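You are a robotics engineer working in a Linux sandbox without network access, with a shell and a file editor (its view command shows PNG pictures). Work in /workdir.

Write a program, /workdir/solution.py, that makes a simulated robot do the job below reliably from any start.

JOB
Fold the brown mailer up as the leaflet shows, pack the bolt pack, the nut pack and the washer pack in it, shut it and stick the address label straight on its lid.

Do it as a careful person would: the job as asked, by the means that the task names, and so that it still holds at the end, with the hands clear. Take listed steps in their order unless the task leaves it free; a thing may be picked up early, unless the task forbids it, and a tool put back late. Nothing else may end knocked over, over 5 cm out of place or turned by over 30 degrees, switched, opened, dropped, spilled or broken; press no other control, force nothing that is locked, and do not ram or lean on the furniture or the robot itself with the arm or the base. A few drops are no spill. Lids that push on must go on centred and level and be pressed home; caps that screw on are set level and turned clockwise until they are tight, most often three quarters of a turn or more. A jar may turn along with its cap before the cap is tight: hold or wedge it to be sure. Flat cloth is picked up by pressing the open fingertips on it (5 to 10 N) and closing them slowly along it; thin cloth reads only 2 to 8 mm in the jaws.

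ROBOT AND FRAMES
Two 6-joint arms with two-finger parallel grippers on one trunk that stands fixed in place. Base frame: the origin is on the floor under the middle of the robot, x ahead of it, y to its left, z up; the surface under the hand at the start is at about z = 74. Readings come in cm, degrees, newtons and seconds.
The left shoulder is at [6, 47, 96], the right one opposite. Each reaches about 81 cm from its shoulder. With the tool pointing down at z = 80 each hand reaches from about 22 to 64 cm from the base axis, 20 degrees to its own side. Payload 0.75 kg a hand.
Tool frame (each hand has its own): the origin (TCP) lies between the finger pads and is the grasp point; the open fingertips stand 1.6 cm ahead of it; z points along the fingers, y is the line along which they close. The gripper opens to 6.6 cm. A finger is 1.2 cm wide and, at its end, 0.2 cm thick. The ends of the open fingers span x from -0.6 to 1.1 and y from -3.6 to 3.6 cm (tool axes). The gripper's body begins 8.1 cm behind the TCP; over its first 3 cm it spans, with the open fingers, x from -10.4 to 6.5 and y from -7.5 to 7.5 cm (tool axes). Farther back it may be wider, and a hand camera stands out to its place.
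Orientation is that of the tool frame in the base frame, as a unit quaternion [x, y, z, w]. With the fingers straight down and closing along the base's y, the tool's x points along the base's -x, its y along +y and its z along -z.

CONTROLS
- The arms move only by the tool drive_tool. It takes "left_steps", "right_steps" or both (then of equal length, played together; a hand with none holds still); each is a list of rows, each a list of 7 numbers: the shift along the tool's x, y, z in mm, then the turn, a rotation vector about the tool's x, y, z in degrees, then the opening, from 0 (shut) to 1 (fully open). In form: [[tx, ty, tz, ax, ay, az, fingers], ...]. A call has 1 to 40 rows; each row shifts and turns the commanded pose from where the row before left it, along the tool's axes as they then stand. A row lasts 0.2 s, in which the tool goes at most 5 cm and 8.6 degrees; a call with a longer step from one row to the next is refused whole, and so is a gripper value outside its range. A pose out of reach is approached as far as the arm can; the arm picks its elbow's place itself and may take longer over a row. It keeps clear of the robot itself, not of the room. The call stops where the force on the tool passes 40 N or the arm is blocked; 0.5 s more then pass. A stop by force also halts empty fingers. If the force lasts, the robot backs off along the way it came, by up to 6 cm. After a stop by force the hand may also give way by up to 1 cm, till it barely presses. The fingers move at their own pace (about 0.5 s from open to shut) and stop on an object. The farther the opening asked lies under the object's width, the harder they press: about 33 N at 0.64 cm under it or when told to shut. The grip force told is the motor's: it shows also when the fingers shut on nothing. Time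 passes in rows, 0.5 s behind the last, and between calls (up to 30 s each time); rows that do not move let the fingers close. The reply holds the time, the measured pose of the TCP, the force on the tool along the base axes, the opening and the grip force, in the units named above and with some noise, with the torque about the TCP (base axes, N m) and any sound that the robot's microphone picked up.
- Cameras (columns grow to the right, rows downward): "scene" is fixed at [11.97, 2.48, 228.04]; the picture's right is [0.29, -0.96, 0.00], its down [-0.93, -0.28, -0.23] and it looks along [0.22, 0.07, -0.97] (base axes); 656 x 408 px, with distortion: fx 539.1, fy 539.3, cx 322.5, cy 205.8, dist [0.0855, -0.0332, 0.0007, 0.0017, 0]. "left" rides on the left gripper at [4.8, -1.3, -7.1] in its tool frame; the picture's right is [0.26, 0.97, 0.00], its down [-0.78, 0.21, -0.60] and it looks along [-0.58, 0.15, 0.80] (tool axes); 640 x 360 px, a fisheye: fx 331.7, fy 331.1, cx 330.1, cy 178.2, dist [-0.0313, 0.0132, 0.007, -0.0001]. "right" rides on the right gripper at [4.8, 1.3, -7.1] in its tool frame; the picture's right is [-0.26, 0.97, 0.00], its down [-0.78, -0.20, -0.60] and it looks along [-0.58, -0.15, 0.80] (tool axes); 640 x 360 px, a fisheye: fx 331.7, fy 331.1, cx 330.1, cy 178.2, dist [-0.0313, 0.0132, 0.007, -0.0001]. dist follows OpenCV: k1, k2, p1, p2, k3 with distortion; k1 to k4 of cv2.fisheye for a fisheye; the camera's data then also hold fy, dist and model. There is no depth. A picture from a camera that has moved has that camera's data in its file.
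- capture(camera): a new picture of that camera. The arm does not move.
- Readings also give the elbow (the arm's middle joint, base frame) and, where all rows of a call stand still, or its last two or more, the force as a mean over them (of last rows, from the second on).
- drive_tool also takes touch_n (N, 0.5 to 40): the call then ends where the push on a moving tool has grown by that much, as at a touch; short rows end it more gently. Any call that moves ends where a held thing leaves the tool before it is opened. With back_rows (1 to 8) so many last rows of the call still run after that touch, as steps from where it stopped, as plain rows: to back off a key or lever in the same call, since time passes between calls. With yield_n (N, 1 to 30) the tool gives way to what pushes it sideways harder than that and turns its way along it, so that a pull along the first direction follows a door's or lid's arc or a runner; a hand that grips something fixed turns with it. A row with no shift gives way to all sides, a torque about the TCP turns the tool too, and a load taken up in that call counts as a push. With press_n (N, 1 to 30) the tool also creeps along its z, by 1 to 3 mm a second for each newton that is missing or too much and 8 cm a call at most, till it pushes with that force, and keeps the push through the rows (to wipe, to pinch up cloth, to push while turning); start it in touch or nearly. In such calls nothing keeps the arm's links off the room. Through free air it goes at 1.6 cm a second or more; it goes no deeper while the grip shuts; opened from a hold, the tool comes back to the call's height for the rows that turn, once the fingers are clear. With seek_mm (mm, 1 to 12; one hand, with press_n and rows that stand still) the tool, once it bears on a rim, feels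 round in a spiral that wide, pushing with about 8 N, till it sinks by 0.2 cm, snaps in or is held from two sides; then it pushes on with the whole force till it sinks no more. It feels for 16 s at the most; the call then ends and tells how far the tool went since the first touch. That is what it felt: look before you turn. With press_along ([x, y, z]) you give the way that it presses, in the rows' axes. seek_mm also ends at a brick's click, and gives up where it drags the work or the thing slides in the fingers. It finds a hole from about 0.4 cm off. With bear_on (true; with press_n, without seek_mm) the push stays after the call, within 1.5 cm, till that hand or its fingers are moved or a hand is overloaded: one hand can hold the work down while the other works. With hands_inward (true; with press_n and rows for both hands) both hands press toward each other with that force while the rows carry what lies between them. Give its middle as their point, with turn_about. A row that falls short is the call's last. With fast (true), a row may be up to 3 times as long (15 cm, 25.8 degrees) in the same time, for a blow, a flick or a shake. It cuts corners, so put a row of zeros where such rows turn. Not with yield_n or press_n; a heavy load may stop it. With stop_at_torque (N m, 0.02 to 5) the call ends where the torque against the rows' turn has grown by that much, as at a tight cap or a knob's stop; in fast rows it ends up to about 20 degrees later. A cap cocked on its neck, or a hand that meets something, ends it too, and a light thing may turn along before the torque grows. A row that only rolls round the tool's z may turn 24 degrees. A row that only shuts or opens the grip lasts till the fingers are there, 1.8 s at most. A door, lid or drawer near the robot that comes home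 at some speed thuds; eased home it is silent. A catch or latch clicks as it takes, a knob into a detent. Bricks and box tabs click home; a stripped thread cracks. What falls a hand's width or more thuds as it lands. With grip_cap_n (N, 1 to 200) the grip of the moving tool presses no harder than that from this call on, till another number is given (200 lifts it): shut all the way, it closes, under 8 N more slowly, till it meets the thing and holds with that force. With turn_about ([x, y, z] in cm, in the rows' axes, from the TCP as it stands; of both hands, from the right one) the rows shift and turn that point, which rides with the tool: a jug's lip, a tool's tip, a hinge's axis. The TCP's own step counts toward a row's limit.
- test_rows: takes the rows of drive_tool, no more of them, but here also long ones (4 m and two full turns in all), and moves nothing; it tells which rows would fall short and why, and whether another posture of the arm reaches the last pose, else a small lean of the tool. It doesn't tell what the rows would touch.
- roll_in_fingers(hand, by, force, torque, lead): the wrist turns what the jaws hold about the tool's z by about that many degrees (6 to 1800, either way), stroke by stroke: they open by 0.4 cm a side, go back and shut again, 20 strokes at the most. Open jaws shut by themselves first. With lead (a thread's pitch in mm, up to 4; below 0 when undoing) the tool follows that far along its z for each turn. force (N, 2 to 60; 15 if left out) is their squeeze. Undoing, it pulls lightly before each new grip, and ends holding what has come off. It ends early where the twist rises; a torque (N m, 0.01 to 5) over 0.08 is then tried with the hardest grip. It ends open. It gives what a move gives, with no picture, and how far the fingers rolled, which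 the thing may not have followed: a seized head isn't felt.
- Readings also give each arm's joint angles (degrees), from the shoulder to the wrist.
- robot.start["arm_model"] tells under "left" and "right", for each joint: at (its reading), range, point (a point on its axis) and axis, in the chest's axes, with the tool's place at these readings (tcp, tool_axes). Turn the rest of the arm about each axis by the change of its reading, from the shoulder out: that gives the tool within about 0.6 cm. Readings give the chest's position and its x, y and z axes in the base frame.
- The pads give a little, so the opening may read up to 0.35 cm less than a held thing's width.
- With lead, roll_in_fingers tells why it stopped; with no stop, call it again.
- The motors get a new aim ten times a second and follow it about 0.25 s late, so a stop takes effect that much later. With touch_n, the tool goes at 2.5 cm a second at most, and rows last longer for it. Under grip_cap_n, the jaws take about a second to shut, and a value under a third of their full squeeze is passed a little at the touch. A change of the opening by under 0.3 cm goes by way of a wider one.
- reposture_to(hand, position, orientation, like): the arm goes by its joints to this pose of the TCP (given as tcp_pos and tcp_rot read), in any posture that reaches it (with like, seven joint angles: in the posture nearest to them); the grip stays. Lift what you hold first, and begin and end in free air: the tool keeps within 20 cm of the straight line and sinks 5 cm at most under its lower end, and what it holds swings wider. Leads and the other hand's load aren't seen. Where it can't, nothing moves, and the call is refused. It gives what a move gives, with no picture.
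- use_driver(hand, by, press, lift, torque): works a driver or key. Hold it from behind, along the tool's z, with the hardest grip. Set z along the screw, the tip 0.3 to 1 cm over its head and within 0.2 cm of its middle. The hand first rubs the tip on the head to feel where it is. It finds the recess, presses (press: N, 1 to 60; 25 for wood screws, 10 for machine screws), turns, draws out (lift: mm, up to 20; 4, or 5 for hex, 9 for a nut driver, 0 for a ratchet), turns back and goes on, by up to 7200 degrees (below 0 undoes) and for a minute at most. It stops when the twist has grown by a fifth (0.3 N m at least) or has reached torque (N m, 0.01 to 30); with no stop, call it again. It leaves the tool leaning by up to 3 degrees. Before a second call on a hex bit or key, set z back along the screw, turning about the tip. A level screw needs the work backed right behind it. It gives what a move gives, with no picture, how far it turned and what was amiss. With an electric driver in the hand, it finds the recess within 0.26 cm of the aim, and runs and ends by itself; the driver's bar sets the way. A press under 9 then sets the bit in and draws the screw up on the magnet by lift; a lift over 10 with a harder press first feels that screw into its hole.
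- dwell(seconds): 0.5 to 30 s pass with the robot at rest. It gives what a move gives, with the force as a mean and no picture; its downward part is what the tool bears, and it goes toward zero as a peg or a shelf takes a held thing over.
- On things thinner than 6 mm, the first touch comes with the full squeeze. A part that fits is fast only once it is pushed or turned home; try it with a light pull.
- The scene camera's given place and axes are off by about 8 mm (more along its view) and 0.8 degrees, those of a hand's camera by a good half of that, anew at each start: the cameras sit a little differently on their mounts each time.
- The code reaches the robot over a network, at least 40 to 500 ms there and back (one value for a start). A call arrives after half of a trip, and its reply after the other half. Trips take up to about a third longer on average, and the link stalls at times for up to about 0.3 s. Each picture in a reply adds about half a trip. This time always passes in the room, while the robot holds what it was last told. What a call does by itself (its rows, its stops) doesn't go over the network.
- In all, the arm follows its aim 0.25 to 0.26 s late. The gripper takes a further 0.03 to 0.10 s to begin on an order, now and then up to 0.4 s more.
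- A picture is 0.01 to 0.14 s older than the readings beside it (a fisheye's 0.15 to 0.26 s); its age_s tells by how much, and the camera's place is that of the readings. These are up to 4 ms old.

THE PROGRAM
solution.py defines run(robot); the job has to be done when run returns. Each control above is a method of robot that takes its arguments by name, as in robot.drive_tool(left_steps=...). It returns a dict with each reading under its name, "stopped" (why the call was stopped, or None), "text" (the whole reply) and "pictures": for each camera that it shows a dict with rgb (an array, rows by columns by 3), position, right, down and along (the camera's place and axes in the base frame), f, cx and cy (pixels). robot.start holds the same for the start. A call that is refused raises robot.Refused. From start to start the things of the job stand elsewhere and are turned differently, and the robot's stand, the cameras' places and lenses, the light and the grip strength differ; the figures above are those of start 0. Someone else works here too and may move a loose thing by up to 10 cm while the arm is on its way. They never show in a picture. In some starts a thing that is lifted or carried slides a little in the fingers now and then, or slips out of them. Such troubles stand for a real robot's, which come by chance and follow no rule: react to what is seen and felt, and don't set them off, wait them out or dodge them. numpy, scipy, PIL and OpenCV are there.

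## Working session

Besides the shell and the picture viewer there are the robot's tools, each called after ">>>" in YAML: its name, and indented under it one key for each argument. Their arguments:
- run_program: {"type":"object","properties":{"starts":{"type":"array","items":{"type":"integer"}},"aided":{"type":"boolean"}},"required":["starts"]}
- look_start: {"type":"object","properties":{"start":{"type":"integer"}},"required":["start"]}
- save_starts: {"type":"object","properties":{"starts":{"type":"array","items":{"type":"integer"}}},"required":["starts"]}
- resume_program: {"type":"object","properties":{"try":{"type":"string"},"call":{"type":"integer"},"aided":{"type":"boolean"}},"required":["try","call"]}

Start 0 reads:
clock: 0.0
left_tcp_pos: [41.79, 76.78, 97.13]
left_tcp_rot: [-0.003, 1.0, -0.006, -0.007]
left_ft_force: [0.0, 0.0, 1.0]
left_moment: [0.0, 0.01, 0.02]
left_finger_gap: 6.61
left_gripper_force: 0.0
left_joint angles: [-39.8, 23.0, 0.0, 75.0, 0.0, 83.1, -39.6]
left_elbow: [19.2, 58.02, 121.31]
right_tcp_pos: [36.34, -20.53, 102.15]
right_tcp_rot: [-0.003, 1.0, -0.006, -0.008]
right_ft_force: [0.5, -0.6, 0.8]
right_moment: [0.0, -0.03, -0.02]
right_finger_gap: 6.61
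right_gripper_force: 0.1
right_joint angles: [41.1, 9.4, 0.0, 85.4, 0.1, 86.4, 40.7]
right_elbow: [14.11, -39.9, 124.61]
chest position: [-0.01, -0.01, 96.0]
chest axes: [[1.0, -0.0002, 0.0], [0.0002, 1.0, 0.0], [0.0, 0.0, 1.0]]
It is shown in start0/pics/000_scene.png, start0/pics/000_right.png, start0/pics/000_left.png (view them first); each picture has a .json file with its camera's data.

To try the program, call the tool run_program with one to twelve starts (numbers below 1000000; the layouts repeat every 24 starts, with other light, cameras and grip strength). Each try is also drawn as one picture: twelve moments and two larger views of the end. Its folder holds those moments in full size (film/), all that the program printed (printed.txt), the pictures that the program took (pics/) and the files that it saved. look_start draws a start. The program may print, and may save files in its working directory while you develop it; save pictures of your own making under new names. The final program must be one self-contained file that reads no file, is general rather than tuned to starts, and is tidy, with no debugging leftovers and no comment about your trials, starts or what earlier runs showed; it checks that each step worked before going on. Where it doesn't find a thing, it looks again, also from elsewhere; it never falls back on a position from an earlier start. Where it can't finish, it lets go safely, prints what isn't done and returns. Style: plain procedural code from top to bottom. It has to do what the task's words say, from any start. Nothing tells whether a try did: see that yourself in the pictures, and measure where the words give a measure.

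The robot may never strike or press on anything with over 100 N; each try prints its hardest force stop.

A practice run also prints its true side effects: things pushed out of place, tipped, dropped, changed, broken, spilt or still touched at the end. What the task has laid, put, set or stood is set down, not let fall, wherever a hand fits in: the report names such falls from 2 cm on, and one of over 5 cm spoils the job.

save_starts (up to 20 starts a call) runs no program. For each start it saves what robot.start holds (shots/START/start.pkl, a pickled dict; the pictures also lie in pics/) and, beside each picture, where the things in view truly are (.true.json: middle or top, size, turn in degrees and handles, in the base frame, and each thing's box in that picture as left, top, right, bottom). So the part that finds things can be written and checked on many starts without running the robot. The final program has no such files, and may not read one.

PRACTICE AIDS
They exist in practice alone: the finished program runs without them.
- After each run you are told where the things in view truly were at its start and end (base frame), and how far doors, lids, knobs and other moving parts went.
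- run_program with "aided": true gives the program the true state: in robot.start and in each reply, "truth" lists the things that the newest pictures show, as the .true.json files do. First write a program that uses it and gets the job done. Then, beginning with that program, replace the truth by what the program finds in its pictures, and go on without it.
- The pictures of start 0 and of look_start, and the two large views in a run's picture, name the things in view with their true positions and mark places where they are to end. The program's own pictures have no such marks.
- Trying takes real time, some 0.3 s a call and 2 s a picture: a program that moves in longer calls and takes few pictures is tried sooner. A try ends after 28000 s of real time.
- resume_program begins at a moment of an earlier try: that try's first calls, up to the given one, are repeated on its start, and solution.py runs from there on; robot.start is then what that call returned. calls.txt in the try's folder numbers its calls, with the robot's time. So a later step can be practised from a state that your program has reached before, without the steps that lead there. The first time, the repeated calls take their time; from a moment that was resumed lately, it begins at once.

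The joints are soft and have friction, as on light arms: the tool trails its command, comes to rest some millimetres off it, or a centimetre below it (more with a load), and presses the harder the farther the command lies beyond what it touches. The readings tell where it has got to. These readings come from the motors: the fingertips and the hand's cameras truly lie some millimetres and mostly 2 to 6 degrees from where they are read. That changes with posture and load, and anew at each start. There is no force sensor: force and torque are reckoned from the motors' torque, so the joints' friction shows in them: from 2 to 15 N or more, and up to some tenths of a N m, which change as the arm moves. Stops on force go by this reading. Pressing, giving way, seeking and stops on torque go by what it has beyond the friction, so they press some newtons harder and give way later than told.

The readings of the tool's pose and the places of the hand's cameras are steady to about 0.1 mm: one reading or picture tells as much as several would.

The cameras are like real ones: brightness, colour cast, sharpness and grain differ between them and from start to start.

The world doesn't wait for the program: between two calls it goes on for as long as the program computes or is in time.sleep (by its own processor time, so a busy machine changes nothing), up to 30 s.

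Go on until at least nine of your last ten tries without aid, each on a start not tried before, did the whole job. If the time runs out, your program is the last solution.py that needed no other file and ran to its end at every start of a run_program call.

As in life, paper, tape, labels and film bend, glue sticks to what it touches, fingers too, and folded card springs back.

```bash
cd /workdir; ls -laR . | head -50; cat start0/pics/*.json; nproc; free -g; python3 -V
```

```text
.:
total 16
drwxr-xr-x  4 agent agent 4096 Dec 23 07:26 .
drwxr-xr-x 22 root  root  4096 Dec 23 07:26 ..
drwxr-xr-x  2 agent agent 4096 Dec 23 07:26 pics
drwxr-xr-x  3 agent agent 4096 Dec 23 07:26 start0

./pics:
total 8
drwxr-xr-x 2 agent agent 4096 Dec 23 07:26 .
drwxr-xr-x 4 agent agent 4096 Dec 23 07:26 ..

./start0:
total 12
drwxr-xr-x 3 agent agent 4096 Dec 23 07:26 .
drwxr-xr-x 4 agent agent 4096 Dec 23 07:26 ..
drwxr-xr-x 2 agent agent 4096 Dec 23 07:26 pics

./start0/pics:
total 1004
drwxr-xr-x 2 agent agent   4096 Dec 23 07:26 .
drwxr-xr-x 3 agent agent   4096 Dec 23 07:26 ..
-rw-r--r-- 1 agent agent    271 Jan  1  1970 000_left.json
-rw-r--r-- 1 agent agent 353803 Jan  1  1970 000_left.png
-rw-r--r-- 1 agent agent    273 Jan  1  1970 000_right.json
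-rw-r--r-- 1 agent agent 250614 Jan  1  1970 000_right.png
-rw-r--r-- 1 agent agent    273 Jan  1  1970 000_scene.json
-rw-r--r-- 1 agent agent 395866 Jan  1  1970 000_scene.png
{"position": [36.95, 75.58, 104.27], "right": [-0.2615, 0.9651, -0.0081], "down": [0.7826, 0.2169, 0.5836], "along": [0.565, 0.1462, -0.812], "f": 331.7, "cx": 330.1, "cy": 178.2, "fy": 331.1, "dist": [-0.0313, 0.0132, 0.007, -0.0001], "model": "fisheye", "age_s": 0.198}{"position": [31.63, -19.15, 109.31], "right": [0.2495, 0.9683, -0.0158], "down": [0.7861, -0.193, 0.5872], "along": [0.5655, -0.159, -0.8093], "f": 331.7, "cx": 330.1, "cy": 178.2, "fy": 331.1, "dist": [-0.0313, 0.0132, 0.007, -0.0001], "model": "fisheye", "age_s": 0.197}{"position": [11.97, 2.48, 228.04], "right": [0.2917, -0.9565, 0.0], "down": [-0.9303, -0.2837, -0.2326], "along": [0.2224, 0.0678, -0.9726], "f": 539.1, "cx": 322.5, "cy": 205.8, "fy": 539.3, "dist": [0.0855, -0.0332, 0.0007, 0.0017, 0], "model": "radial", "age_s": 0.112}2
               total        used        free      shared  buff/cache   available
Mem:               3           0           3           0           0           3
Swap:              0           0           0
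Python 3.13.15
```

View /workdir/start0/pics/000_scene.png

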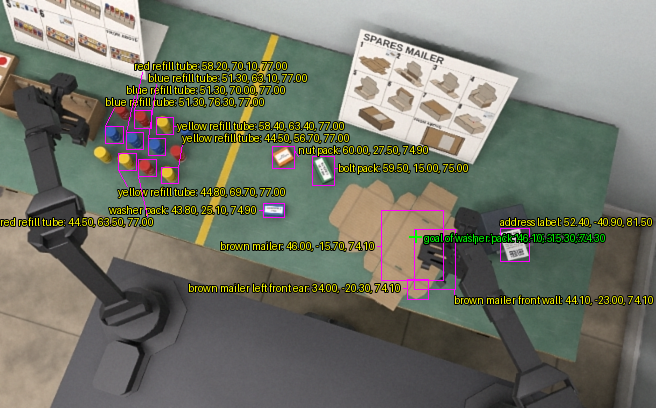

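View /workdir/start0/pics/000_right.png

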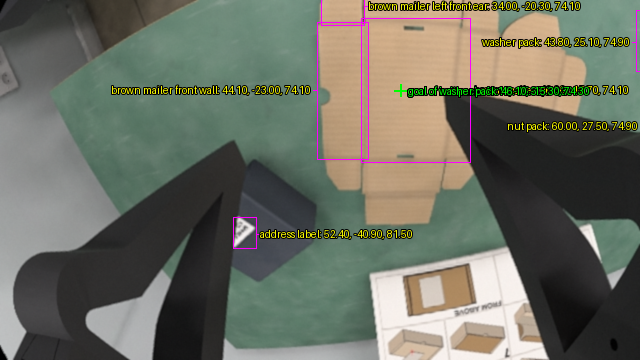

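View /workdir/start0/pics/000_left.png

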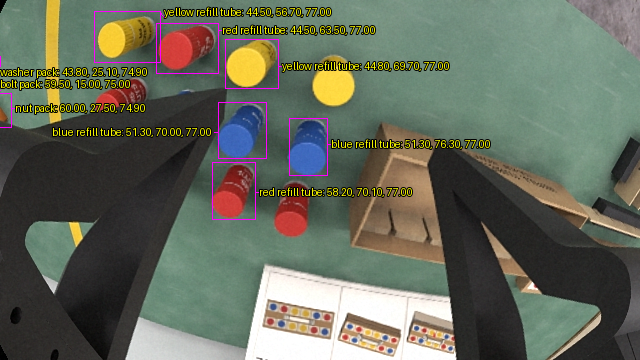

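>>> save_starts:
  starts: [0,1,2,3,4,5,6,7,8,9,10,11]

```text
shots/0: start.pkl, pics/000_scene.true.json, pics/000_right.true.json, pics/000_left.true.json
shots/1: start.pkl, pics/000_scene.true.json, pics/000_right.true.json, pics/000_left.true.json
shots/2: start.pkl, pics/000_scene.true.json, pics/000_right.true.json, pics/000_left.true.json
shots/3: start.pkl, pics/000_scene.true.json, pics/000_right.true.json, pics/000_left.true.json
shots/4: start.pkl, pics/000_scene.true.json, pics/000_right.true.json, pics/000_left.true.json
shots/5: start.pkl, pics/000_scene.true.json, pics/000_right.true.json, pics/000_left.true.json
shots/6: start.pkl, pics/000_scene.true.json, pics/000_right.true.json, pics/000_left.true.json
shots/7: start.pkl, pics/000_scene.true.json, pics/000_right.true.json, pics/000_left.true.json
shots/8: start.pkl, pics/000_scene.true.json, pics/000_right.true.json, pics/000_left.true.json
shots/9: start.pkl, pics/000_scene.true.json, pics/000_right.true.json, pics/000_left.true.json
shots/10: start.pkl, pics/000_scene.true.json, pics/000_right.true.json, pics/000_left.true.json
shots/11: start.pkl, pics/000_scene.true.json, pics/000_right.true.json, pics/000_left.true.json
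```

>>> save_starts:
  starts: [12,13,14,15,16,17,18,19,20,21,22,23]

```text
shots/12: start.pkl, pics/000_scene.true.json, pics/000_right.true.json, pics/000_left.true.json
shots/13: start.pkl, pics/000_scene.true.json, pics/000_right.true.json, pics/000_left.true.json
shots/14: start.pkl, pics/000_scene.true.json, pics/000_right.true.json, pics/000_left.true.json
shots/15: start.pkl, pics/000_scene.true.json, pics/000_right.true.json, pics/000_left.true.json
shots/16: start.pkl, pics/000_scene.true.json, pics/000_right.true.json, pics/000_left.true.json
shots/17: start.pkl, pics/000_scene.true.json, pics/000_right.true.json, pics/000_left.true.json
shots/18: start.pkl, pics/000_scene.true.json, pics/000_right.true.json, pics/000_left.true.json
shots/19: start.pkl, pics/000_scene.true.json, pics/000_right.true.json, pics/000_left.true.json
shots/20: start.pkl, pics/000_scene.true.json, pics/000_right.true.json, pics/000_left.true.json
shots/21: start.pkl, pics/000_scene.true.json, pics/000_right.true.json, pics/000_left.true.json
shots/22: start.pkl, pics/000_scene.true.json, pics/000_right.true.json, pics/000_left.true.json
shots/23: start.pkl, pics/000_scene.true.json, pics/000_right.true.json, pics/000_left.true.json
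```

```bash
cd /workdir; ls -R shots/0; cat shots/0/pics/000_scene.true.json; echo; python3 -c "
import pickle
d=pickle.load(open('shots/0/start.pkl','rb'))
for k,v in d.items():
    if k=='pictures':
        for c,p in v.items(): print(c,{a:(b if a!='rgb' else b.shape) for a,b in p.items()})
    else: print(k,':',v)
"; pip list 2>/dev/null
```

```text
shots/0:
pics
start.pkl

shots/0/pics:
000_left.json
000_left.png
000_left.true.json
000_right.json
000_right.png
000_right.true.json
000_scene.json
000_scene.png
000_scene.true.json
{"time_s": 0.0, "things": [{"name": "brown mailer", "centre": [46.0, -15.7, 74.1], "size": [17.1, 10.3, 0.3], "yaw": -14.0, "tilt": 0, "foot_top_z": [74.0, 74.3], "box": [381, 210, 443, 280]}, {"name": "bolt pack", "centre": [59.5, 15.0, 75.0], "size": [7.6, 3.8, 2.0], "yaw": 42.0, "tilt": 0, "foot_top_z": [74.0, 76.0], "box": [312, 156, 334, 185]}, {"name": "brown mailer inside", "top": [46.1, -15.3, 74.3], "size": [12.7, 7.6], "yaw": -14.0}, {"name": "nut pack", "centre": [60.0, 27.5, 74.9], "size": [4.8, 4.4, 1.8], "yaw": -42.0, "tilt": 0, "foot_top_z": [74.0, 75.8], "box": [272, 146, 294, 168]}, {"name": "washer pack", "centre": [43.8, 25.1, 74.9], "size": [5.8, 3.2, 1.8], "yaw": 103.0, "tilt": 0, "foot_top_z": [74.0, 75.8], "box": [263, 203, 284, 217]}, {"name": "address label", "centre": [52.4, -40.9, 81.5], "size": [5.6, 7.6, 0.0], "yaw": -59.0, "tilt": 0, "foot_top_z": [81.5, 81.6], "box": [500, 228, 529, 261]}, {"name": "yellow refill tube", "centre": [44.8, 69.7, 77.0], "size": [3.2, 3.2, 6.0], "yaw": -62.0, "tilt": 0, "foot_top_z": [74.0, 80.0], "box": [118, 153, 136, 170]}, {"name": "blue refill tube", "centre": [51.3, 76.3, 77.0], "size": [3.2, 3.2, 6.0], "yaw": -76.0, "tilt": 0, "foot_top_z": [74.0, 80.0], "box": [105, 126, 123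, 143]}, {"name": "blue refill tube", "centre": [51.3, 70.0, 77.0], "size": [3.2, 3.2, 6.0], "yaw": -74.0, "tilt": 0, "foot_top_z": [74.0, 80.0], "box": [126, 132, 143, 149]}, {"name": "red refill tube", "centre": [44.5, 63.5, 77.0], "size": [3.2, 3.2, 6.0], "yaw": -108.0, "tilt": 0, "foot_top_z": [74.0, 80.0], "box": [138, 159, 156, 176]}, {"name": "blue refill tube", "centre": [51.3, 63.1, 77.0], "size": [3.2, 3.2, 6.0], "yaw": -58.0, "tilt": 0, "foot_top_z": [74.0, 80.0], "box": [148, 138, 165, 155]}, {"name": "red refill tube", "centre": [58.2, 70.1, 77.0], "size": [3.2, 3.2, 6.0], "yaw": -50.0, "tilt": 0, "foot_top_z": [74.0, 80.0], "box": [134, 110, 151, 128]}, {"name": "yellow refill tube", "centre": [44.5, 56.7, 77.0], "size": [3.2, 3.2, 6.0], "yaw": -76.0, "tilt": 0, "foot_top_z": [74.0, 80.0], "box": [161, 167, 178, 183]}, {"name": "brown mailer left front ear", "centre": [34.0, -20.3, 74.1], "handles": [[32.4, -19.5, 74.1]], "moves": "turns", "axis": [0.25, 0.97, 0.0], "pivot": [36.1, -21.1, 74.1], "now": -0.0, "shut_open": [90.0, 0.0], "box": [407, 279, 428, 299]}, {"name": "yellow refill tube", "centre": [58.4, 63.4, 77.0], "size": [3.2, 3.2, 6.0], "yaw": -66.0, "tilt": 0, "foot_top_z": [74.0, 80.0], "box": [156, 117, 173, 134]}, {"name": "brown mailer front wall", "centre": [44.1, -23.0, 74.1], "moves": "turns", "axis": [-0.97, 0.25, 0.0], "pivot": [44.7, -20.7, 74.1], "now": 0.0, "shut_open": [90.0, 0.0], "box": [414, 229, 455, 289]}]}
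stopped : None
text : clock: 0.0
left_tcp_pos: [41.79, 76.78, 97.13]
left_tcp_rot: [-0.003, 1.0, -0.006, -0.007]
left_ft_force: [0.0, 0.0, 1.0]
left_moment: [0.0, 0.01, 0.02]
left_finger_gap: 6.61
left_gripper_force: 0.0
left_joint angles: [-39.8, 23.0, 0.0, 75.0, 0.0, 83.1, -39.6]
left_elbow: [19.2, 58.02, 121.31]
right_tcp_pos: [36.34, -20.53, 102.15]
right_tcp_rot: [-0.003, 1.0, -0.006, -0.008]
right_ft_force: [0.5, -0.6, 0.8]
right_moment: [0.0, -0.03, -0.02]
right_finger_gap: 6.61
right_gripper_force: 0.1
right_joint angles: [41.1, 9.4, 0.0, 85.4, 0.1, 86.4, 40.7]
right_elbow: [14.11, -39.9, 124.61]
chest position: [-0.01, -0.01, 96.0]
chest axes: [[1.0, -0.0002, 0.0], [0.0002, 1.0, 0.0], [0.0, 0.0, 1.0]]
clock : 0.0
left_tcp_pos : [41.79, 76.78, 97.13]
left_tcp_rot : [-0.003, 1.0, -0.006, -0.007]
left_ft_force : [0.0, 0.0, 1.0]
left_moment : [0.0, 0.01, 0.02]
left_finger_gap : 6.61
left_gripper_force : 0.0
left_joint angles : [-39.8, 23.0, 0.0, 75.0, 0.0, 83.1, -39.6]
left_elbow : [19.2, 58.02, 121.31]
right_tcp_pos : [36.34, -20.53, 102.15]
right_tcp_rot : [-0.003, 1.0, -0.006, -0.008]
right_ft_force : [0.5, -0.6, 0.8]
right_moment : [0.0, -0.03, -0.02]
right_finger_gap : 6.61
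right_gripper_force : 0.1
right_joint angles : [41.1, 9.4, 0.0, 85.4, 0.1, 86.4, 40.7]
right_elbow : [14.11, -39.9, 124.61]
chest position : [-0.01, -0.01, 96.0]
chest axes : [[1.0, -0.0002, 0.0], [0.0002, 1.0, 0.0], [0.0, 0.0, 1.0]]
scene {'position': array([ 11.97,   2.48, 228.04]), 'right': array([ 0.2917, -0.9565,  0.    ]), 'down': array([-0.9303, -0.2837, -0.2326]), 'along': array([ 0.2224,  0.0678, -0.9726]), 'f': 539.1, 'cx': 322.5, 'cy': 205.8, 'fy': 539.3, 'dist': array([ 0.0855, -0.0332,  0.0007,  0.0017,  0.    ]), 'model': 'radial', 'age_s': 0.112, 'rgb': (408, 656, 3)}
right {'position': array([ 31.63, -19.15, 109.31]), 'right': array([ 0.2495,  0.9683, -0.0158]), 'down': array([ 0.7861, -0.193 ,  0.5872]), 'along': array([ 0.5655, -0.159 , -0.8093]), 'f': 331.7, 'cx': 330.1, 'cy': 178.2, 'fy': 331.1, 'dist': array([-0.0313,  0.0132,  0.007 , -0.0001]), 'model': 'fisheye', 'age_s': 0.197, 'rgb': (360, 640, 3)}
left {'position': array([ 36.95,  75.58, 104.27]), 'right': array([-0.2615,  0.9651, -0.0081]), 'down': array([0.7826, 0.2169, 0.5836]), 'along': array([ 0.565 ,  0.1462, -0.812 ]), 'f': 331.7, 'cx': 330.1, 'cy': 178.2, 'fy': 331.1, 'dist': array([-0.0313,  0.0132,  0.007 , -0.0001]), 'model': 'fisheye', 'age_s': 0.198, 'rgb': (360, 640, 3)}
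arm_model : {'left': {'at': [-39.81, 23.0, 0.0, 75.01, 0.03, 83.06, -39.56], 'range': [[-175.0, 175.0], [-104.0, 70.0], [0.0, 0.0], [2.0, 178.0], [-175.0, 175.0], [-105.0, 126.0], [-175.0, 175.0]], 'point': [[6.0, 47.0, -4.81], [6.0, 47.0, 0.0], [6.0, 47.0, 0.0], [19.22, 58.01, 25.29], [34.43, 70.69, 22.5], [42.04, 77.03, 21.1], [41.89, 76.9, 10.63]], 'axis': [[0.0, 0.0, -1.0], [-0.6402, 0.7682, 0.0], [0.0, 0.0, 0.0], [-0.6402, 0.7682, 0.0], [-0.7607, -0.634, 0.1394], [-0.6403, 0.7681, -0.0006], [0.014, 0.0124, 0.9998]], 'slides': [False, False, False, False, False, False, False], 'tcp': [41.76, 76.79, 1.13], 'tool_axes': [[-0.9999, -0.0051, 0.0133], [-0.0053, 0.9999, -0.0123], [-0.0132, -0.0124, -0.9998]]}, 'right': {'at': [41.1, 9.39, 0.0, 85.4, 0.05, 86.35, 40.7], 'range': [[-175.0, 175.0], [-104.0, 70.0], [0.0, 0.0], [2.0, 178.0], [-175.0, 175.0], [-105.0, 126.0], [-175.0, 175.0]], 'point': [[6.0, -47.0, -4.8], [6.0, -47.0, 0.0], [6.0, -47.0, 0.0], [14.12, -39.92, 28.63], [29.13, -26.82, 26.95], [36.64, -20.27, 26.12], [36.48, -20.4, 15.65]], 'axis': [[0.0, 0.0, 1.0], [-0.6574, 0.7536, 0.0], [0.0, 0.0, 0.0], [-0.6574, 0.7536, 0.0], [0.7509, 0.6551, -0.0836], [-0.6573, 0.7536, 0.0009], [-0.0157, -0.0125, -0.9998]], 'slides': [False, False, False, False, False, False, False], 'tcp': [36.34, -20.52, 6.15], 'tool_axes': [[-0.9999, -0.006, 0.015], [-0.0062, 0.9999, -0.0124], [-0.0149, -0.0125, -0.9998]]}}
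```

```bash
cd /workdir; python3 -c "
import cv2, scipy, numpy, PIL
print(cv2.__version__, scipy.__version__, numpy.__version__, PIL.__version__)
import importlib
for m in ['matplotlib','mujoco','skimage','torch','sklearn','numba']:
    try:
        importlib.import_module(m); print(m,'yes')
    except Exception as e: print(m,'no')
"; which gcc g++ cc
python3 - <<'E'
import json
for s in range(24):
    d=json.load(open(f'shots/{s}/pics/000_scene.true.json'))
    out=[]
    for t in d['things']:
        n=t['name']
        if n in('brown mailer','bolt pack','nut pack','washer pack','address label'):
            out.append(f"{n[:5]} {t['centre']} y{t['yaw']:.0f} {t['size']}")
    print(s,' | '.join(out))
    print('     ',sorted(set(t['name'] for t in d['things'])))
E
```

```text
4.12.0 1.16.1 2.3.5 12.3.0
matplotlib no
mujoco yes
skimage no
torch no
sklearn no
numba no
0 brown [46.0, -15.7, 74.1] y-14 [17.1, 10.3, 0.3] | bolt  [59.5, 15.0, 75.0] y42 [7.6, 3.8, 2.0] | nut p [60.0, 27.5, 74.9] y-42 [4.8, 4.4, 1.8] | washe [43.8, 25.1, 74.9] y103 [5.8, 3.2, 1.8] | addre [52.4, -40.9, 81.5] y-59 [5.6, 7.6, 0.0]
      ['address label', 'blue refill tube', 'bolt pack', 'brown mailer', 'brown mailer front wall', 'brown mailer inside', 'brown mailer left front ear', 'nut pack', 'red refill tube', 'washer pack', 'yellow refill tube']
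1 brown [28.0, -7.3, 74.1] y-96 [17.1, 10.3, 0.3] | bolt  [49.5, 7.6, 75.0] y24 [7.6, 3.8, 2.0] | nut p [53.4, 31.0, 74.9] y124 [4.8, 4.4, 1.8] | washe [30.9, 15.7, 74.9] y30 [5.8, 3.2, 1.8] | addre [48.5, -35.7, 81.5] y-59 [5.6, 7.6, 0.0]
      ['address label', 'bolt pack', 'brown mailer', 'brown mailer back wall', 'brown mailer inside', 'brown mailer left back ear', 'brown mailer left inner wall', 'brown mailer left outer wall', 'brown mailer left wall top', 'brown mailer right back ear', 'brown mailer right inner wall', 'brown mailer right lid wing', 'brown mailer right outer wall', 'brown mailer right wall top', 'nut pack', 'washer pack']
2 brown [33.3, -13.9, 74.1] y-73 [17.1, 10.3, 0.3] | bolt  [40.3, 4.2, 75.0] y68 [7.6, 3.8, 2.0] | nut p [30.7, 12.6, 74.9] y-127 [4.8, 4.4, 1.8] | washe [56.5, 21.1, 74.9] y157 [5.8, 3.2, 1.8] | addre [46.8, -46.0, 81.5] y-60 [5.6, 7.6, 0.0]
      ['address label', 'bolt pack', 'brown mailer', 'brown mailer back wall', 'brown mailer inside', 'brown mailer left back ear', 'brown mailer left front ear', 'brown mailer left inner wall', 'brown mailer left lid wing', 'brown mailer left outer wall', 'brown mailer left wall top', 'brown mailer lid', 'brown mailer right inner wall', 'label feeder', 'nut pack', 'washer pack']
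3 brown [29.3, 0.1, 74.1] y-87 [17.1, 10.3, 0.3] | bolt  [53.0, 31.9, 75.0] y34 [7.6, 3.8, 2.0] | nut p [49.2, 16.6, 74.9] y-153 [4.8, 4.4, 1.8] | washe [38.8, 14.2, 74.9] y138 [5.8, 3.2, 1.8] | addre [30.1, -35.2, 81.5] y-116 [5.6, 7.6, 0.0]
      ['address label', 'bolt pack', 'brown mailer', 'brown mailer back wall', 'brown mailer inside', 'brown mailer left back ear', 'brown mailer left inner wall', 'brown mailer left wall top', 'brown mailer right back ear', 'brown mailer right front ear', 'brown mailer right inner wall', 'brown mailer right lid wing', 'brown mailer right outer wall', 'brown mailer right wall top', 'nut pack', 'washer pack']
4 brown [43.3, -5.8, 74.1] y-162 [17.1, 10.3, 0.3] | bolt  [51.0, 37.4, 75.0] y-168 [7.6, 3.8, 2.0] | nut p [36.6, 14.1, 74.9] y-34 [4.8, 4.4, 1.8] | washe [54.1, 29.2, 74.9] y157 [5.8, 3.2, 1.8] | addre [53.2, -38.4, 81.5] y-75 [5.6, 7.6, 0.0]
      ['address label', 'bolt pack', 'brown mailer', 'brown mailer back wall', 'brown mailer front wall', 'brown mailer inside', 'brown mailer left outer wall', 'brown mailer lid', 'brown mailer right back ear', 'brown mailer right front ear', 'brown mailer right inner wall', 'brown mailer right lid wing', 'brown mailer right outer wall', 'brown mailer right wall top', 'nut pack', 'washer pack']
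5 brown [44.5, -6.4, 74.1] y84 [17.1, 10.3, 0.3] | bolt  [34.4, 15.1, 75.0] y-94 [7.6, 3.8, 2.0] | nut p [53.5, 22.5, 74.9] y-57 [4.8, 4.4, 1.8] | washe [41.8, 34.0, 74.9] y128 [5.8, 3.2, 1.8] | addre [40.7, -33.3, 81.5] y-109 [5.6, 7.6, 0.0]
      ['address label', 'bolt pack', 'brown mailer', 'brown mailer back wall', 'brown mailer inside', 'brown mailer left back ear', 'brown mailer left lid wing', 'brown mailer left outer wall', 'brown mailer left wall top', 'brown mailer lid', 'brown mailer right back ear', 'brown mailer right inner wall', 'brown mailer right lid wing', 'brown mailer tuck flap', 'nut pack', 'washer pack']
6 brown [40.5, -0.7, 74.1] y156 [17.1, 10.3, 0.3] | bolt  [45.3, 17.8, 75.0] y-157 [7.6, 3.8, 2.0] | nut p [48.2, 33.0, 74.9] y88 [4.8, 4.4, 1.8] | washe [24.5, 18.6, 74.9] y-90 [5.8, 3.2, 1.8] | addre [37.8, -34.1, 81.5] y-122 [5.6, 7.6, 0.0]
      ['address label', 'bolt pack', 'brown mailer', 'brown mailer back wall', 'brown mailer front wall', 'brown mailer inside', 'brown mailer lid', 'brown mailer right back ear', 'brown mailer right front ear', 'brown mailer right inner wall', 'brown mailer right lid wing', 'brown mailer right outer wall', 'brown mailer right wall top', 'brown mailer tuck flap', 'nut pack', 'washer pack']
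7 brown [35.1, -9.9, 74.1] y-71 [17.1, 10.3, 0.3] | bolt  [34.4, 16.7, 75.0] y96 [7.6, 3.8, 2.0] | nut p [64.6, 20.0, 74.9] y132 [4.8, 4.4, 1.8] | washe [35.1, 33.9, 74.9] y135 [5.8, 3.2, 1.8] | addre [51.6, -41.5, 81.5] y-63 [5.6, 7.6, 0.0]
      ['address label', 'bolt pack', 'brown mailer', 'brown mailer back wall', 'brown mailer front wall', 'brown mailer inside', 'brown mailer left back ear', 'brown mailer left front ear', 'brown mailer left inner wall', 'brown mailer left lid wing', 'brown mailer left outer wall', 'brown mailer left wall top', 'brown mailer lid', 'brown mailer right front ear', 'nut pack', 'washer pack']
8 brown [42.7, -12.0, 74.1] y65 [17.1, 10.3, 0.3] | bolt  [67.6, 17.8, 75.0] y44 [7.6, 3.8, 2.0] | nut p [55.5, 13.5, 74.9] y-89 [4.8, 4.4, 1.8] | washe [33.8, 14.6, 74.9] y121 [5.8, 3.2, 1.8] | addre [57.9, -39.0, 81.5] y-90 [5.6, 7.6, 0.0]
      ['address label', 'bolt pack', 'brown mailer', 'brown mailer back wall', 'brown mailer front wall', 'brown mailer inside', 'brown mailer left back ear', 'brown mailer left front ear', 'brown mailer left inner wall', 'brown mailer left outer wall', 'brown mailer left wall top', 'nut pack', 'red refill tube', 'washer pack', 'yellow refill tube']
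9 brown [35.3, -9.4, 74.1] y-79 [17.1, 10.3, 0.3] | bolt  [49.6, 14.9, 75.0] y52 [7.6, 3.8, 2.0] | nut p [39.8, 17.0, 74.9] y-108 [4.8, 4.4, 1.8] | washe [52.6, 25.6, 74.9] y-7 [5.8, 3.2, 1.8] | addre [45.0, -28.2, 81.5] y-118 [5.6, 7.6, 0.0]
      ['address label', 'bolt pack', 'brown mailer', 'brown mailer back wall', 'brown mailer front wall', 'brown mailer inside', 'brown mailer left back ear', 'brown mailer left front ear', 'brown mailer left outer wall', 'brown mailer right back ear', 'brown mailer right front ear', 'brown mailer right inner wall', 'brown mailer right outer wall', 'brown mailer right wall top', 'nut pack', 'washer pack']
10 brown [39.0, -6.7, 74.1] y52 [17.1, 10.3, 0.3] | bolt  [41.5, 19.7, 75.0] y-114 [7.6, 3.8, 2.0] | nut p [59.1, 39.4, 74.9] y-1 [4.8, 4.4, 1.8] | washe [64.8, 21.5, 74.9] y-46 [5.8, 3.2, 1.8] | addre [42.8, -38.5, 81.5] y-59 [5.6, 7.6, 0.0]
      ['address label', 'bolt pack', 'brown mailer', 'brown mailer back wall', 'brown mailer front wall', 'brown mailer inside', 'brown mailer left back ear', 'brown mailer left front ear', 'brown mailer left inner wall', 'brown mailer left lid wing', 'brown mailer left outer wall', 'brown mailer left wall top', 'brown mailer right back ear', 'brown mailer right lid wing', 'nut pack', 'washer pack']
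11 brown [30.1, 2.2, 74.1] y-82 [17.1, 10.3, 0.3] | bolt  [46.0, 26.0, 75.0] y56 [7.6, 3.8, 2.0] | nut p [60.7, 34.5, 74.9] y49 [4.8, 4.4, 1.8] | washe [49.6, 16.9, 74.9] y-40 [5.8, 3.2, 1.8] | addre [43.7, -35.5, 81.5] y-99 [5.6, 7.6, 0.0]
      ['address label', 'bolt pack', 'brown mailer', 'brown mailer front wall', 'brown mailer inside', 'brown mailer left back ear', 'brown mailer left inner wall', 'brown mailer left outer wall', 'brown mailer left wall top', 'brown mailer right back ear', 'brown mailer right front ear', 'brown mailer right inner wall', 'brown mailer right outer wall', 'brown mailer right wall top', 'nut pack', 'washer pack']
12 brown [37.8, -6.3, 74.1] y61 [17.1, 10.3, 0.3] | bolt  [39.8, 31.1, 75.0] y110 [7.6, 3.8, 2.0] | nut p [28.9, 27.2, 74.9] y-56 [4.8, 4.4, 1.8] | washe [51.8, 30.0, 74.9] y-64 [5.8, 3.2, 1.8] | addre [41.6, -32.4, 81.5] y-124 [5.6, 7.6, 0.0]
      ['address label', 'bolt pack', 'brown mailer', 'brown mailer back wall', 'brown mailer front wall', 'brown mailer inside', 'brown mailer left back ear', 'brown mailer left front ear', 'brown mailer left inner wall', 'brown mailer left lid wing', 'brown mailer left outer wall', 'brown mailer left wall top', 'brown mailer lid', 'brown mailer right outer wall', 'nut pack', 'washer pack']
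13 brown [37.6, -4.2, 74.1] y-65 [17.1, 10.3, 0.3] | bolt  [46.7, 17.8, 75.0] y123 [7.6, 3.8, 2.0] | nut p [34.1, 33.1, 74.9] y-129 [4.8, 4.4, 1.8] | washe [43.4, 35.8, 74.9] y-35 [5.8, 3.2, 1.8] | addre [44.9, -34.0, 81.5] y-123 [5.6, 7.6, 0.0]
      ['address label', 'bolt pack', 'brown mailer', 'brown mailer back wall', 'brown mailer front wall', 'brown mailer inside', 'brown mailer left back ear', 'brown mailer left front ear', 'brown mailer left inner wall', 'brown mailer left lid wing', 'brown mailer left outer wall', 'brown mailer left wall top', 'brown mailer right front ear', 'brown mailer right outer wall', 'nut pack', 'washer pack']
14 brown [35.4, 0.9, 74.1] y-169 [17.1, 10.3, 0.3] | bolt  [42.3, 39.9, 75.0] y-98 [7.6, 3.8, 2.0] | nut p [31.5, 35.9, 74.9] y61 [4.8, 4.4, 1.8] | washe [50.1, 29.4, 74.9] y108 [5.8, 3.2, 1.8] | addre [49.8, -31.4, 81.5] y-129 [5.6, 7.6, 0.0]
      ['address label', 'bolt pack', 'brown mailer', 'brown mailer back wall', 'brown mailer front wall', 'brown mailer inside', 'brown mailer lid', 'brown mailer right back ear', 'brown mailer right front ear', 'brown mailer right inner wall', 'brown mailer right lid wing', 'brown mailer right outer wall', 'brown mailer right wall top', 'nut pack', 'red refill tube', 'washer pack']
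15 brown [33.2, -2.7, 74.1] y-84 [17.1, 10.3, 0.3] | bolt  [44.8, 24.9, 75.0] y165 [7.6, 3.8, 2.0] | nut p [55.7, 27.6, 74.9] y-153 [4.8, 4.4, 1.8] | washe [43.9, 37.9, 74.9] y-85 [5.8, 3.2, 1.8] | addre [47.8, -42.1, 81.5] y-90 [5.6, 7.6, 0.0]
      ['address label', 'bolt pack', 'brown mailer', 'brown mailer back wall', 'brown mailer front wall', 'brown mailer inside', 'brown mailer left back ear', 'brown mailer left inner wall', 'brown mailer left wall top', 'brown mailer right back ear', 'brown mailer right front ear', 'brown mailer right inner wall', 'brown mailer right outer wall', 'brown mailer right wall top', 'nut pack', 'washer pack']
16 brown [37.9, -5.6, 74.1] y-114 [17.1, 10.3, 0.3] | bolt  [33.3, 39.1, 75.0] y-14 [7.6, 3.8, 2.0] | nut p [24.6, 8.7, 74.9] y101 [4.8, 4.4, 1.8] | washe [55.6, 19.3, 74.9] y-156 [5.8, 3.2, 1.8] | addre [34.9, -39.3, 81.5] y-69 [5.6, 7.6, 0.0]
      ['address label', 'bolt pack', 'brown mailer', 'brown mailer front wall', 'brown mailer inside', 'brown mailer left back ear', 'brown mailer left front ear', 'brown mailer left inner wall', 'brown mailer left outer wall', 'brown mailer left wall top', 'brown mailer right front ear', 'brown mailer right inner wall', 'brown mailer right outer wall', 'brown mailer right wall top', 'nut pack', 'washer pack']
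17 brown [29.2, -4.2, 74.1] y-71 [17.1, 10.3, 0.3] | bolt  [37.5, 22.4, 75.0] y-145 [7.6, 3.8, 2.0] | nut p [56.3, 9.7, 74.9] y99 [4.8, 4.4, 1.8] | washe [37.3, 34.4, 74.9] y-177 [5.8, 3.2, 1.8] | addre [29.6, -31.6, 81.5] y-107 [5.6, 7.6, 0.0]
      ['address label', 'bolt pack', 'brown mailer', 'brown mailer back wall', 'brown mailer front wall', 'brown mailer inside', 'brown mailer lid', 'brown mailer right back ear', 'brown mailer right front ear', 'brown mailer right inner wall', 'brown mailer right lid wing', 'brown mailer right outer wall', 'brown mailer right wall top', 'label feeder', 'nut pack', 'washer pack']
18 brown [33.3, -13.6, 74.1] y-122 [17.1, 10.3, 0.3] | bolt  [23.5, 9.5, 75.0] y71 [7.6, 3.8, 2.0] | nut p [52.7, 29.8, 74.9] y-137 [4.8, 4.4, 1.8] | washe [40.3, 19.2, 74.9] y-30 [5.8, 3.2, 1.8] | addre [44.5, -39.1, 81.5] y-95 [5.6, 7.6, 0.0]
      ['address label', 'bolt pack', 'brown mailer', 'brown mailer back wall', 'brown mailer front wall', 'brown mailer inside', 'brown mailer left back ear', 'brown mailer left front ear', 'brown mailer left outer wall', 'brown mailer left wall top', 'brown mailer right back ear', 'brown mailer right front ear', 'brown mailer right outer wall', 'brown mailer right wall top', 'nut pack', 'washer pack']
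19 brown [46.9, -7.7, 74.1] y54 [17.1, 10.3, 0.3] | bolt  [53.9, 22.6, 75.0] y-123 [7.6, 3.8, 2.0] | nut p [44.0, 15.6, 74.9] y-23 [4.8, 4.4, 1.8] | washe [39.9, 25.1, 74.9] y87 [5.8, 3.2, 1.8] | addre [38.5, -39.7, 81.5] y-98 [5.6, 7.6, 0.0]
      ['address label', 'bolt pack', 'brown mailer', 'brown mailer back wall', 'brown mailer inside', 'brown mailer left back ear', 'brown mailer left inner wall', 'brown mailer left lid wing', 'brown mailer left outer wall', 'brown mailer left wall top', 'brown mailer lid', 'brown mailer right back ear', 'brown mailer right lid wing', 'brown mailer tuck flap', 'nut pack', 'washer pack']
20 brown [40.9, -0.7, 74.1] y-88 [17.1, 10.3, 0.3] | bolt  [57.6, 14.9, 75.0] y19 [7.6, 3.8, 2.0] | nut p [45.2, 23.0, 74.9] y88 [4.8, 4.4, 1.8] | washe [64.6, 41.4, 74.9] y117 [5.8, 3.2, 1.8] | addre [50.4, -29.4, 81.5] y-93 [5.6, 7.6, 0.0]
      ['address label', 'bolt pack', 'brown mailer', 'brown mailer front wall', 'brown mailer inside', 'brown mailer left front ear', 'brown mailer left inner wall', 'brown mailer left outer wall', 'brown mailer left wall top', 'brown mailer right back ear', 'brown mailer right front ear', 'brown mailer right inner wall', 'brown mailer right outer wall', 'brown mailer right wall top', 'nut pack', 'washer pack']
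21 brown [32.9, -9.3, 74.1] y13 [17.1, 10.3, 0.3] | bolt  [31.7, 23.9, 75.0] y-44 [7.6, 3.8, 2.0] | nut p [53.9, 14.3, 74.9] y13 [4.8, 4.4, 1.8] | washe [51.3, 32.1, 74.9] y41 [5.8, 3.2, 1.8] | addre [36.0, -28.7, 81.5] y-115 [5.6, 7.6, 0.0]
      ['address label', 'bolt pack', 'brown mailer', 'brown mailer back wall', 'brown mailer front wall', 'brown mailer inside', 'brown mailer left front ear', 'brown mailer left outer wall', 'brown mailer lid', 'brown mailer right back ear', 'brown mailer right front ear', 'brown mailer right lid wing', 'brown mailer right outer wall', 'brown mailer tuck flap', 'nut pack', 'washer pack']
22 brown [35.4, -6.4, 74.1] y75 [17.1, 10.3, 0.3] | bolt  [46.7, 21.1, 75.0] y76 [7.6, 3.8, 2.0] | nut p [44.0, 30.9, 74.9] y47 [4.8, 4.4, 1.8] | washe [32.3, 15.3, 74.9] y75 [5.8, 3.2, 1.8] | addre [47.3, -30.4, 81.5] y-119 [5.6, 7.6, 0.0]
      ['address label', 'bolt pack', 'brown mailer', 'brown mailer back wall', 'brown mailer inside', 'brown mailer left back ear', 'brown mailer left outer wall', 'brown mailer left wall top', 'brown mailer right back ear', 'brown mailer right front ear', 'brown mailer right inner wall', 'brown mailer right lid wing', 'brown mailer right outer wall', 'brown mailer right wall top', 'nut pack', 'washer pack']
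23 brown [52.3, -4.5, 74.1] y98 [17.1, 10.3, 0.3] | bolt  [57.0, 23.7, 75.0] y5 [7.6, 3.8, 2.0] | nut p [52.2, 31.9, 74.9] y-124 [4.8, 4.4, 1.8] | washe [62.0, 15.7, 74.9] y-20 [5.8, 3.2, 1.8] | addre [51.4, -34.0, 81.5] y-124 [5.6, 7.6, 0.0]
      ['address label', 'bolt pack', 'brown mailer', 'brown mailer back wall', 'brown mailer inside', 'brown mailer left back ear', 'brown mailer left lid wing', 'brown mailer left outer wall', 'brown mailer lid', 'brown mailer right back ear', 'brown mailer right inner wall', 'brown mailer right lid wing', 'brown mailer right wall top', 'brown mailer tuck flap', 'nut pack', 'washer pack']which: no gcc in (/usr/local/sbin:/usr/local/bin:/usr/sbin:/usr/bin:/sbin:/bin)
which: no g++ in (/usr/local/sbin:/usr/local/bin:/usr/sbin:/usr/bin:/sbin:/bin)
which: no cc in (/usr/local/sbin:/usr/local/bin:/usr/sbin:/usr/bin:/sbin:/bin)
```

```bash
cd /workdir; mkdir -p v; python3 - <<'E'
import pickle, numpy as np, cv2
for k in range(4):
    ims=[]
    for s in range(6*k,6*k+6):
        d=pickle.load(open(f'shots/{s}/start.pkl','rb'))
        im=d['pictures']['scene']['rgb'][:,:,::-1].copy()
        cv2.putText(im,str(s),(5,400),0,1,(0,255,255),2)
        ims.append(im)
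    cv2.imwrite(f'v/sc{k}.png',np.vstack([np.hstack(ims[i:i+2]) for i in (0,2,4)]))
E
```

```text
(no output)
```

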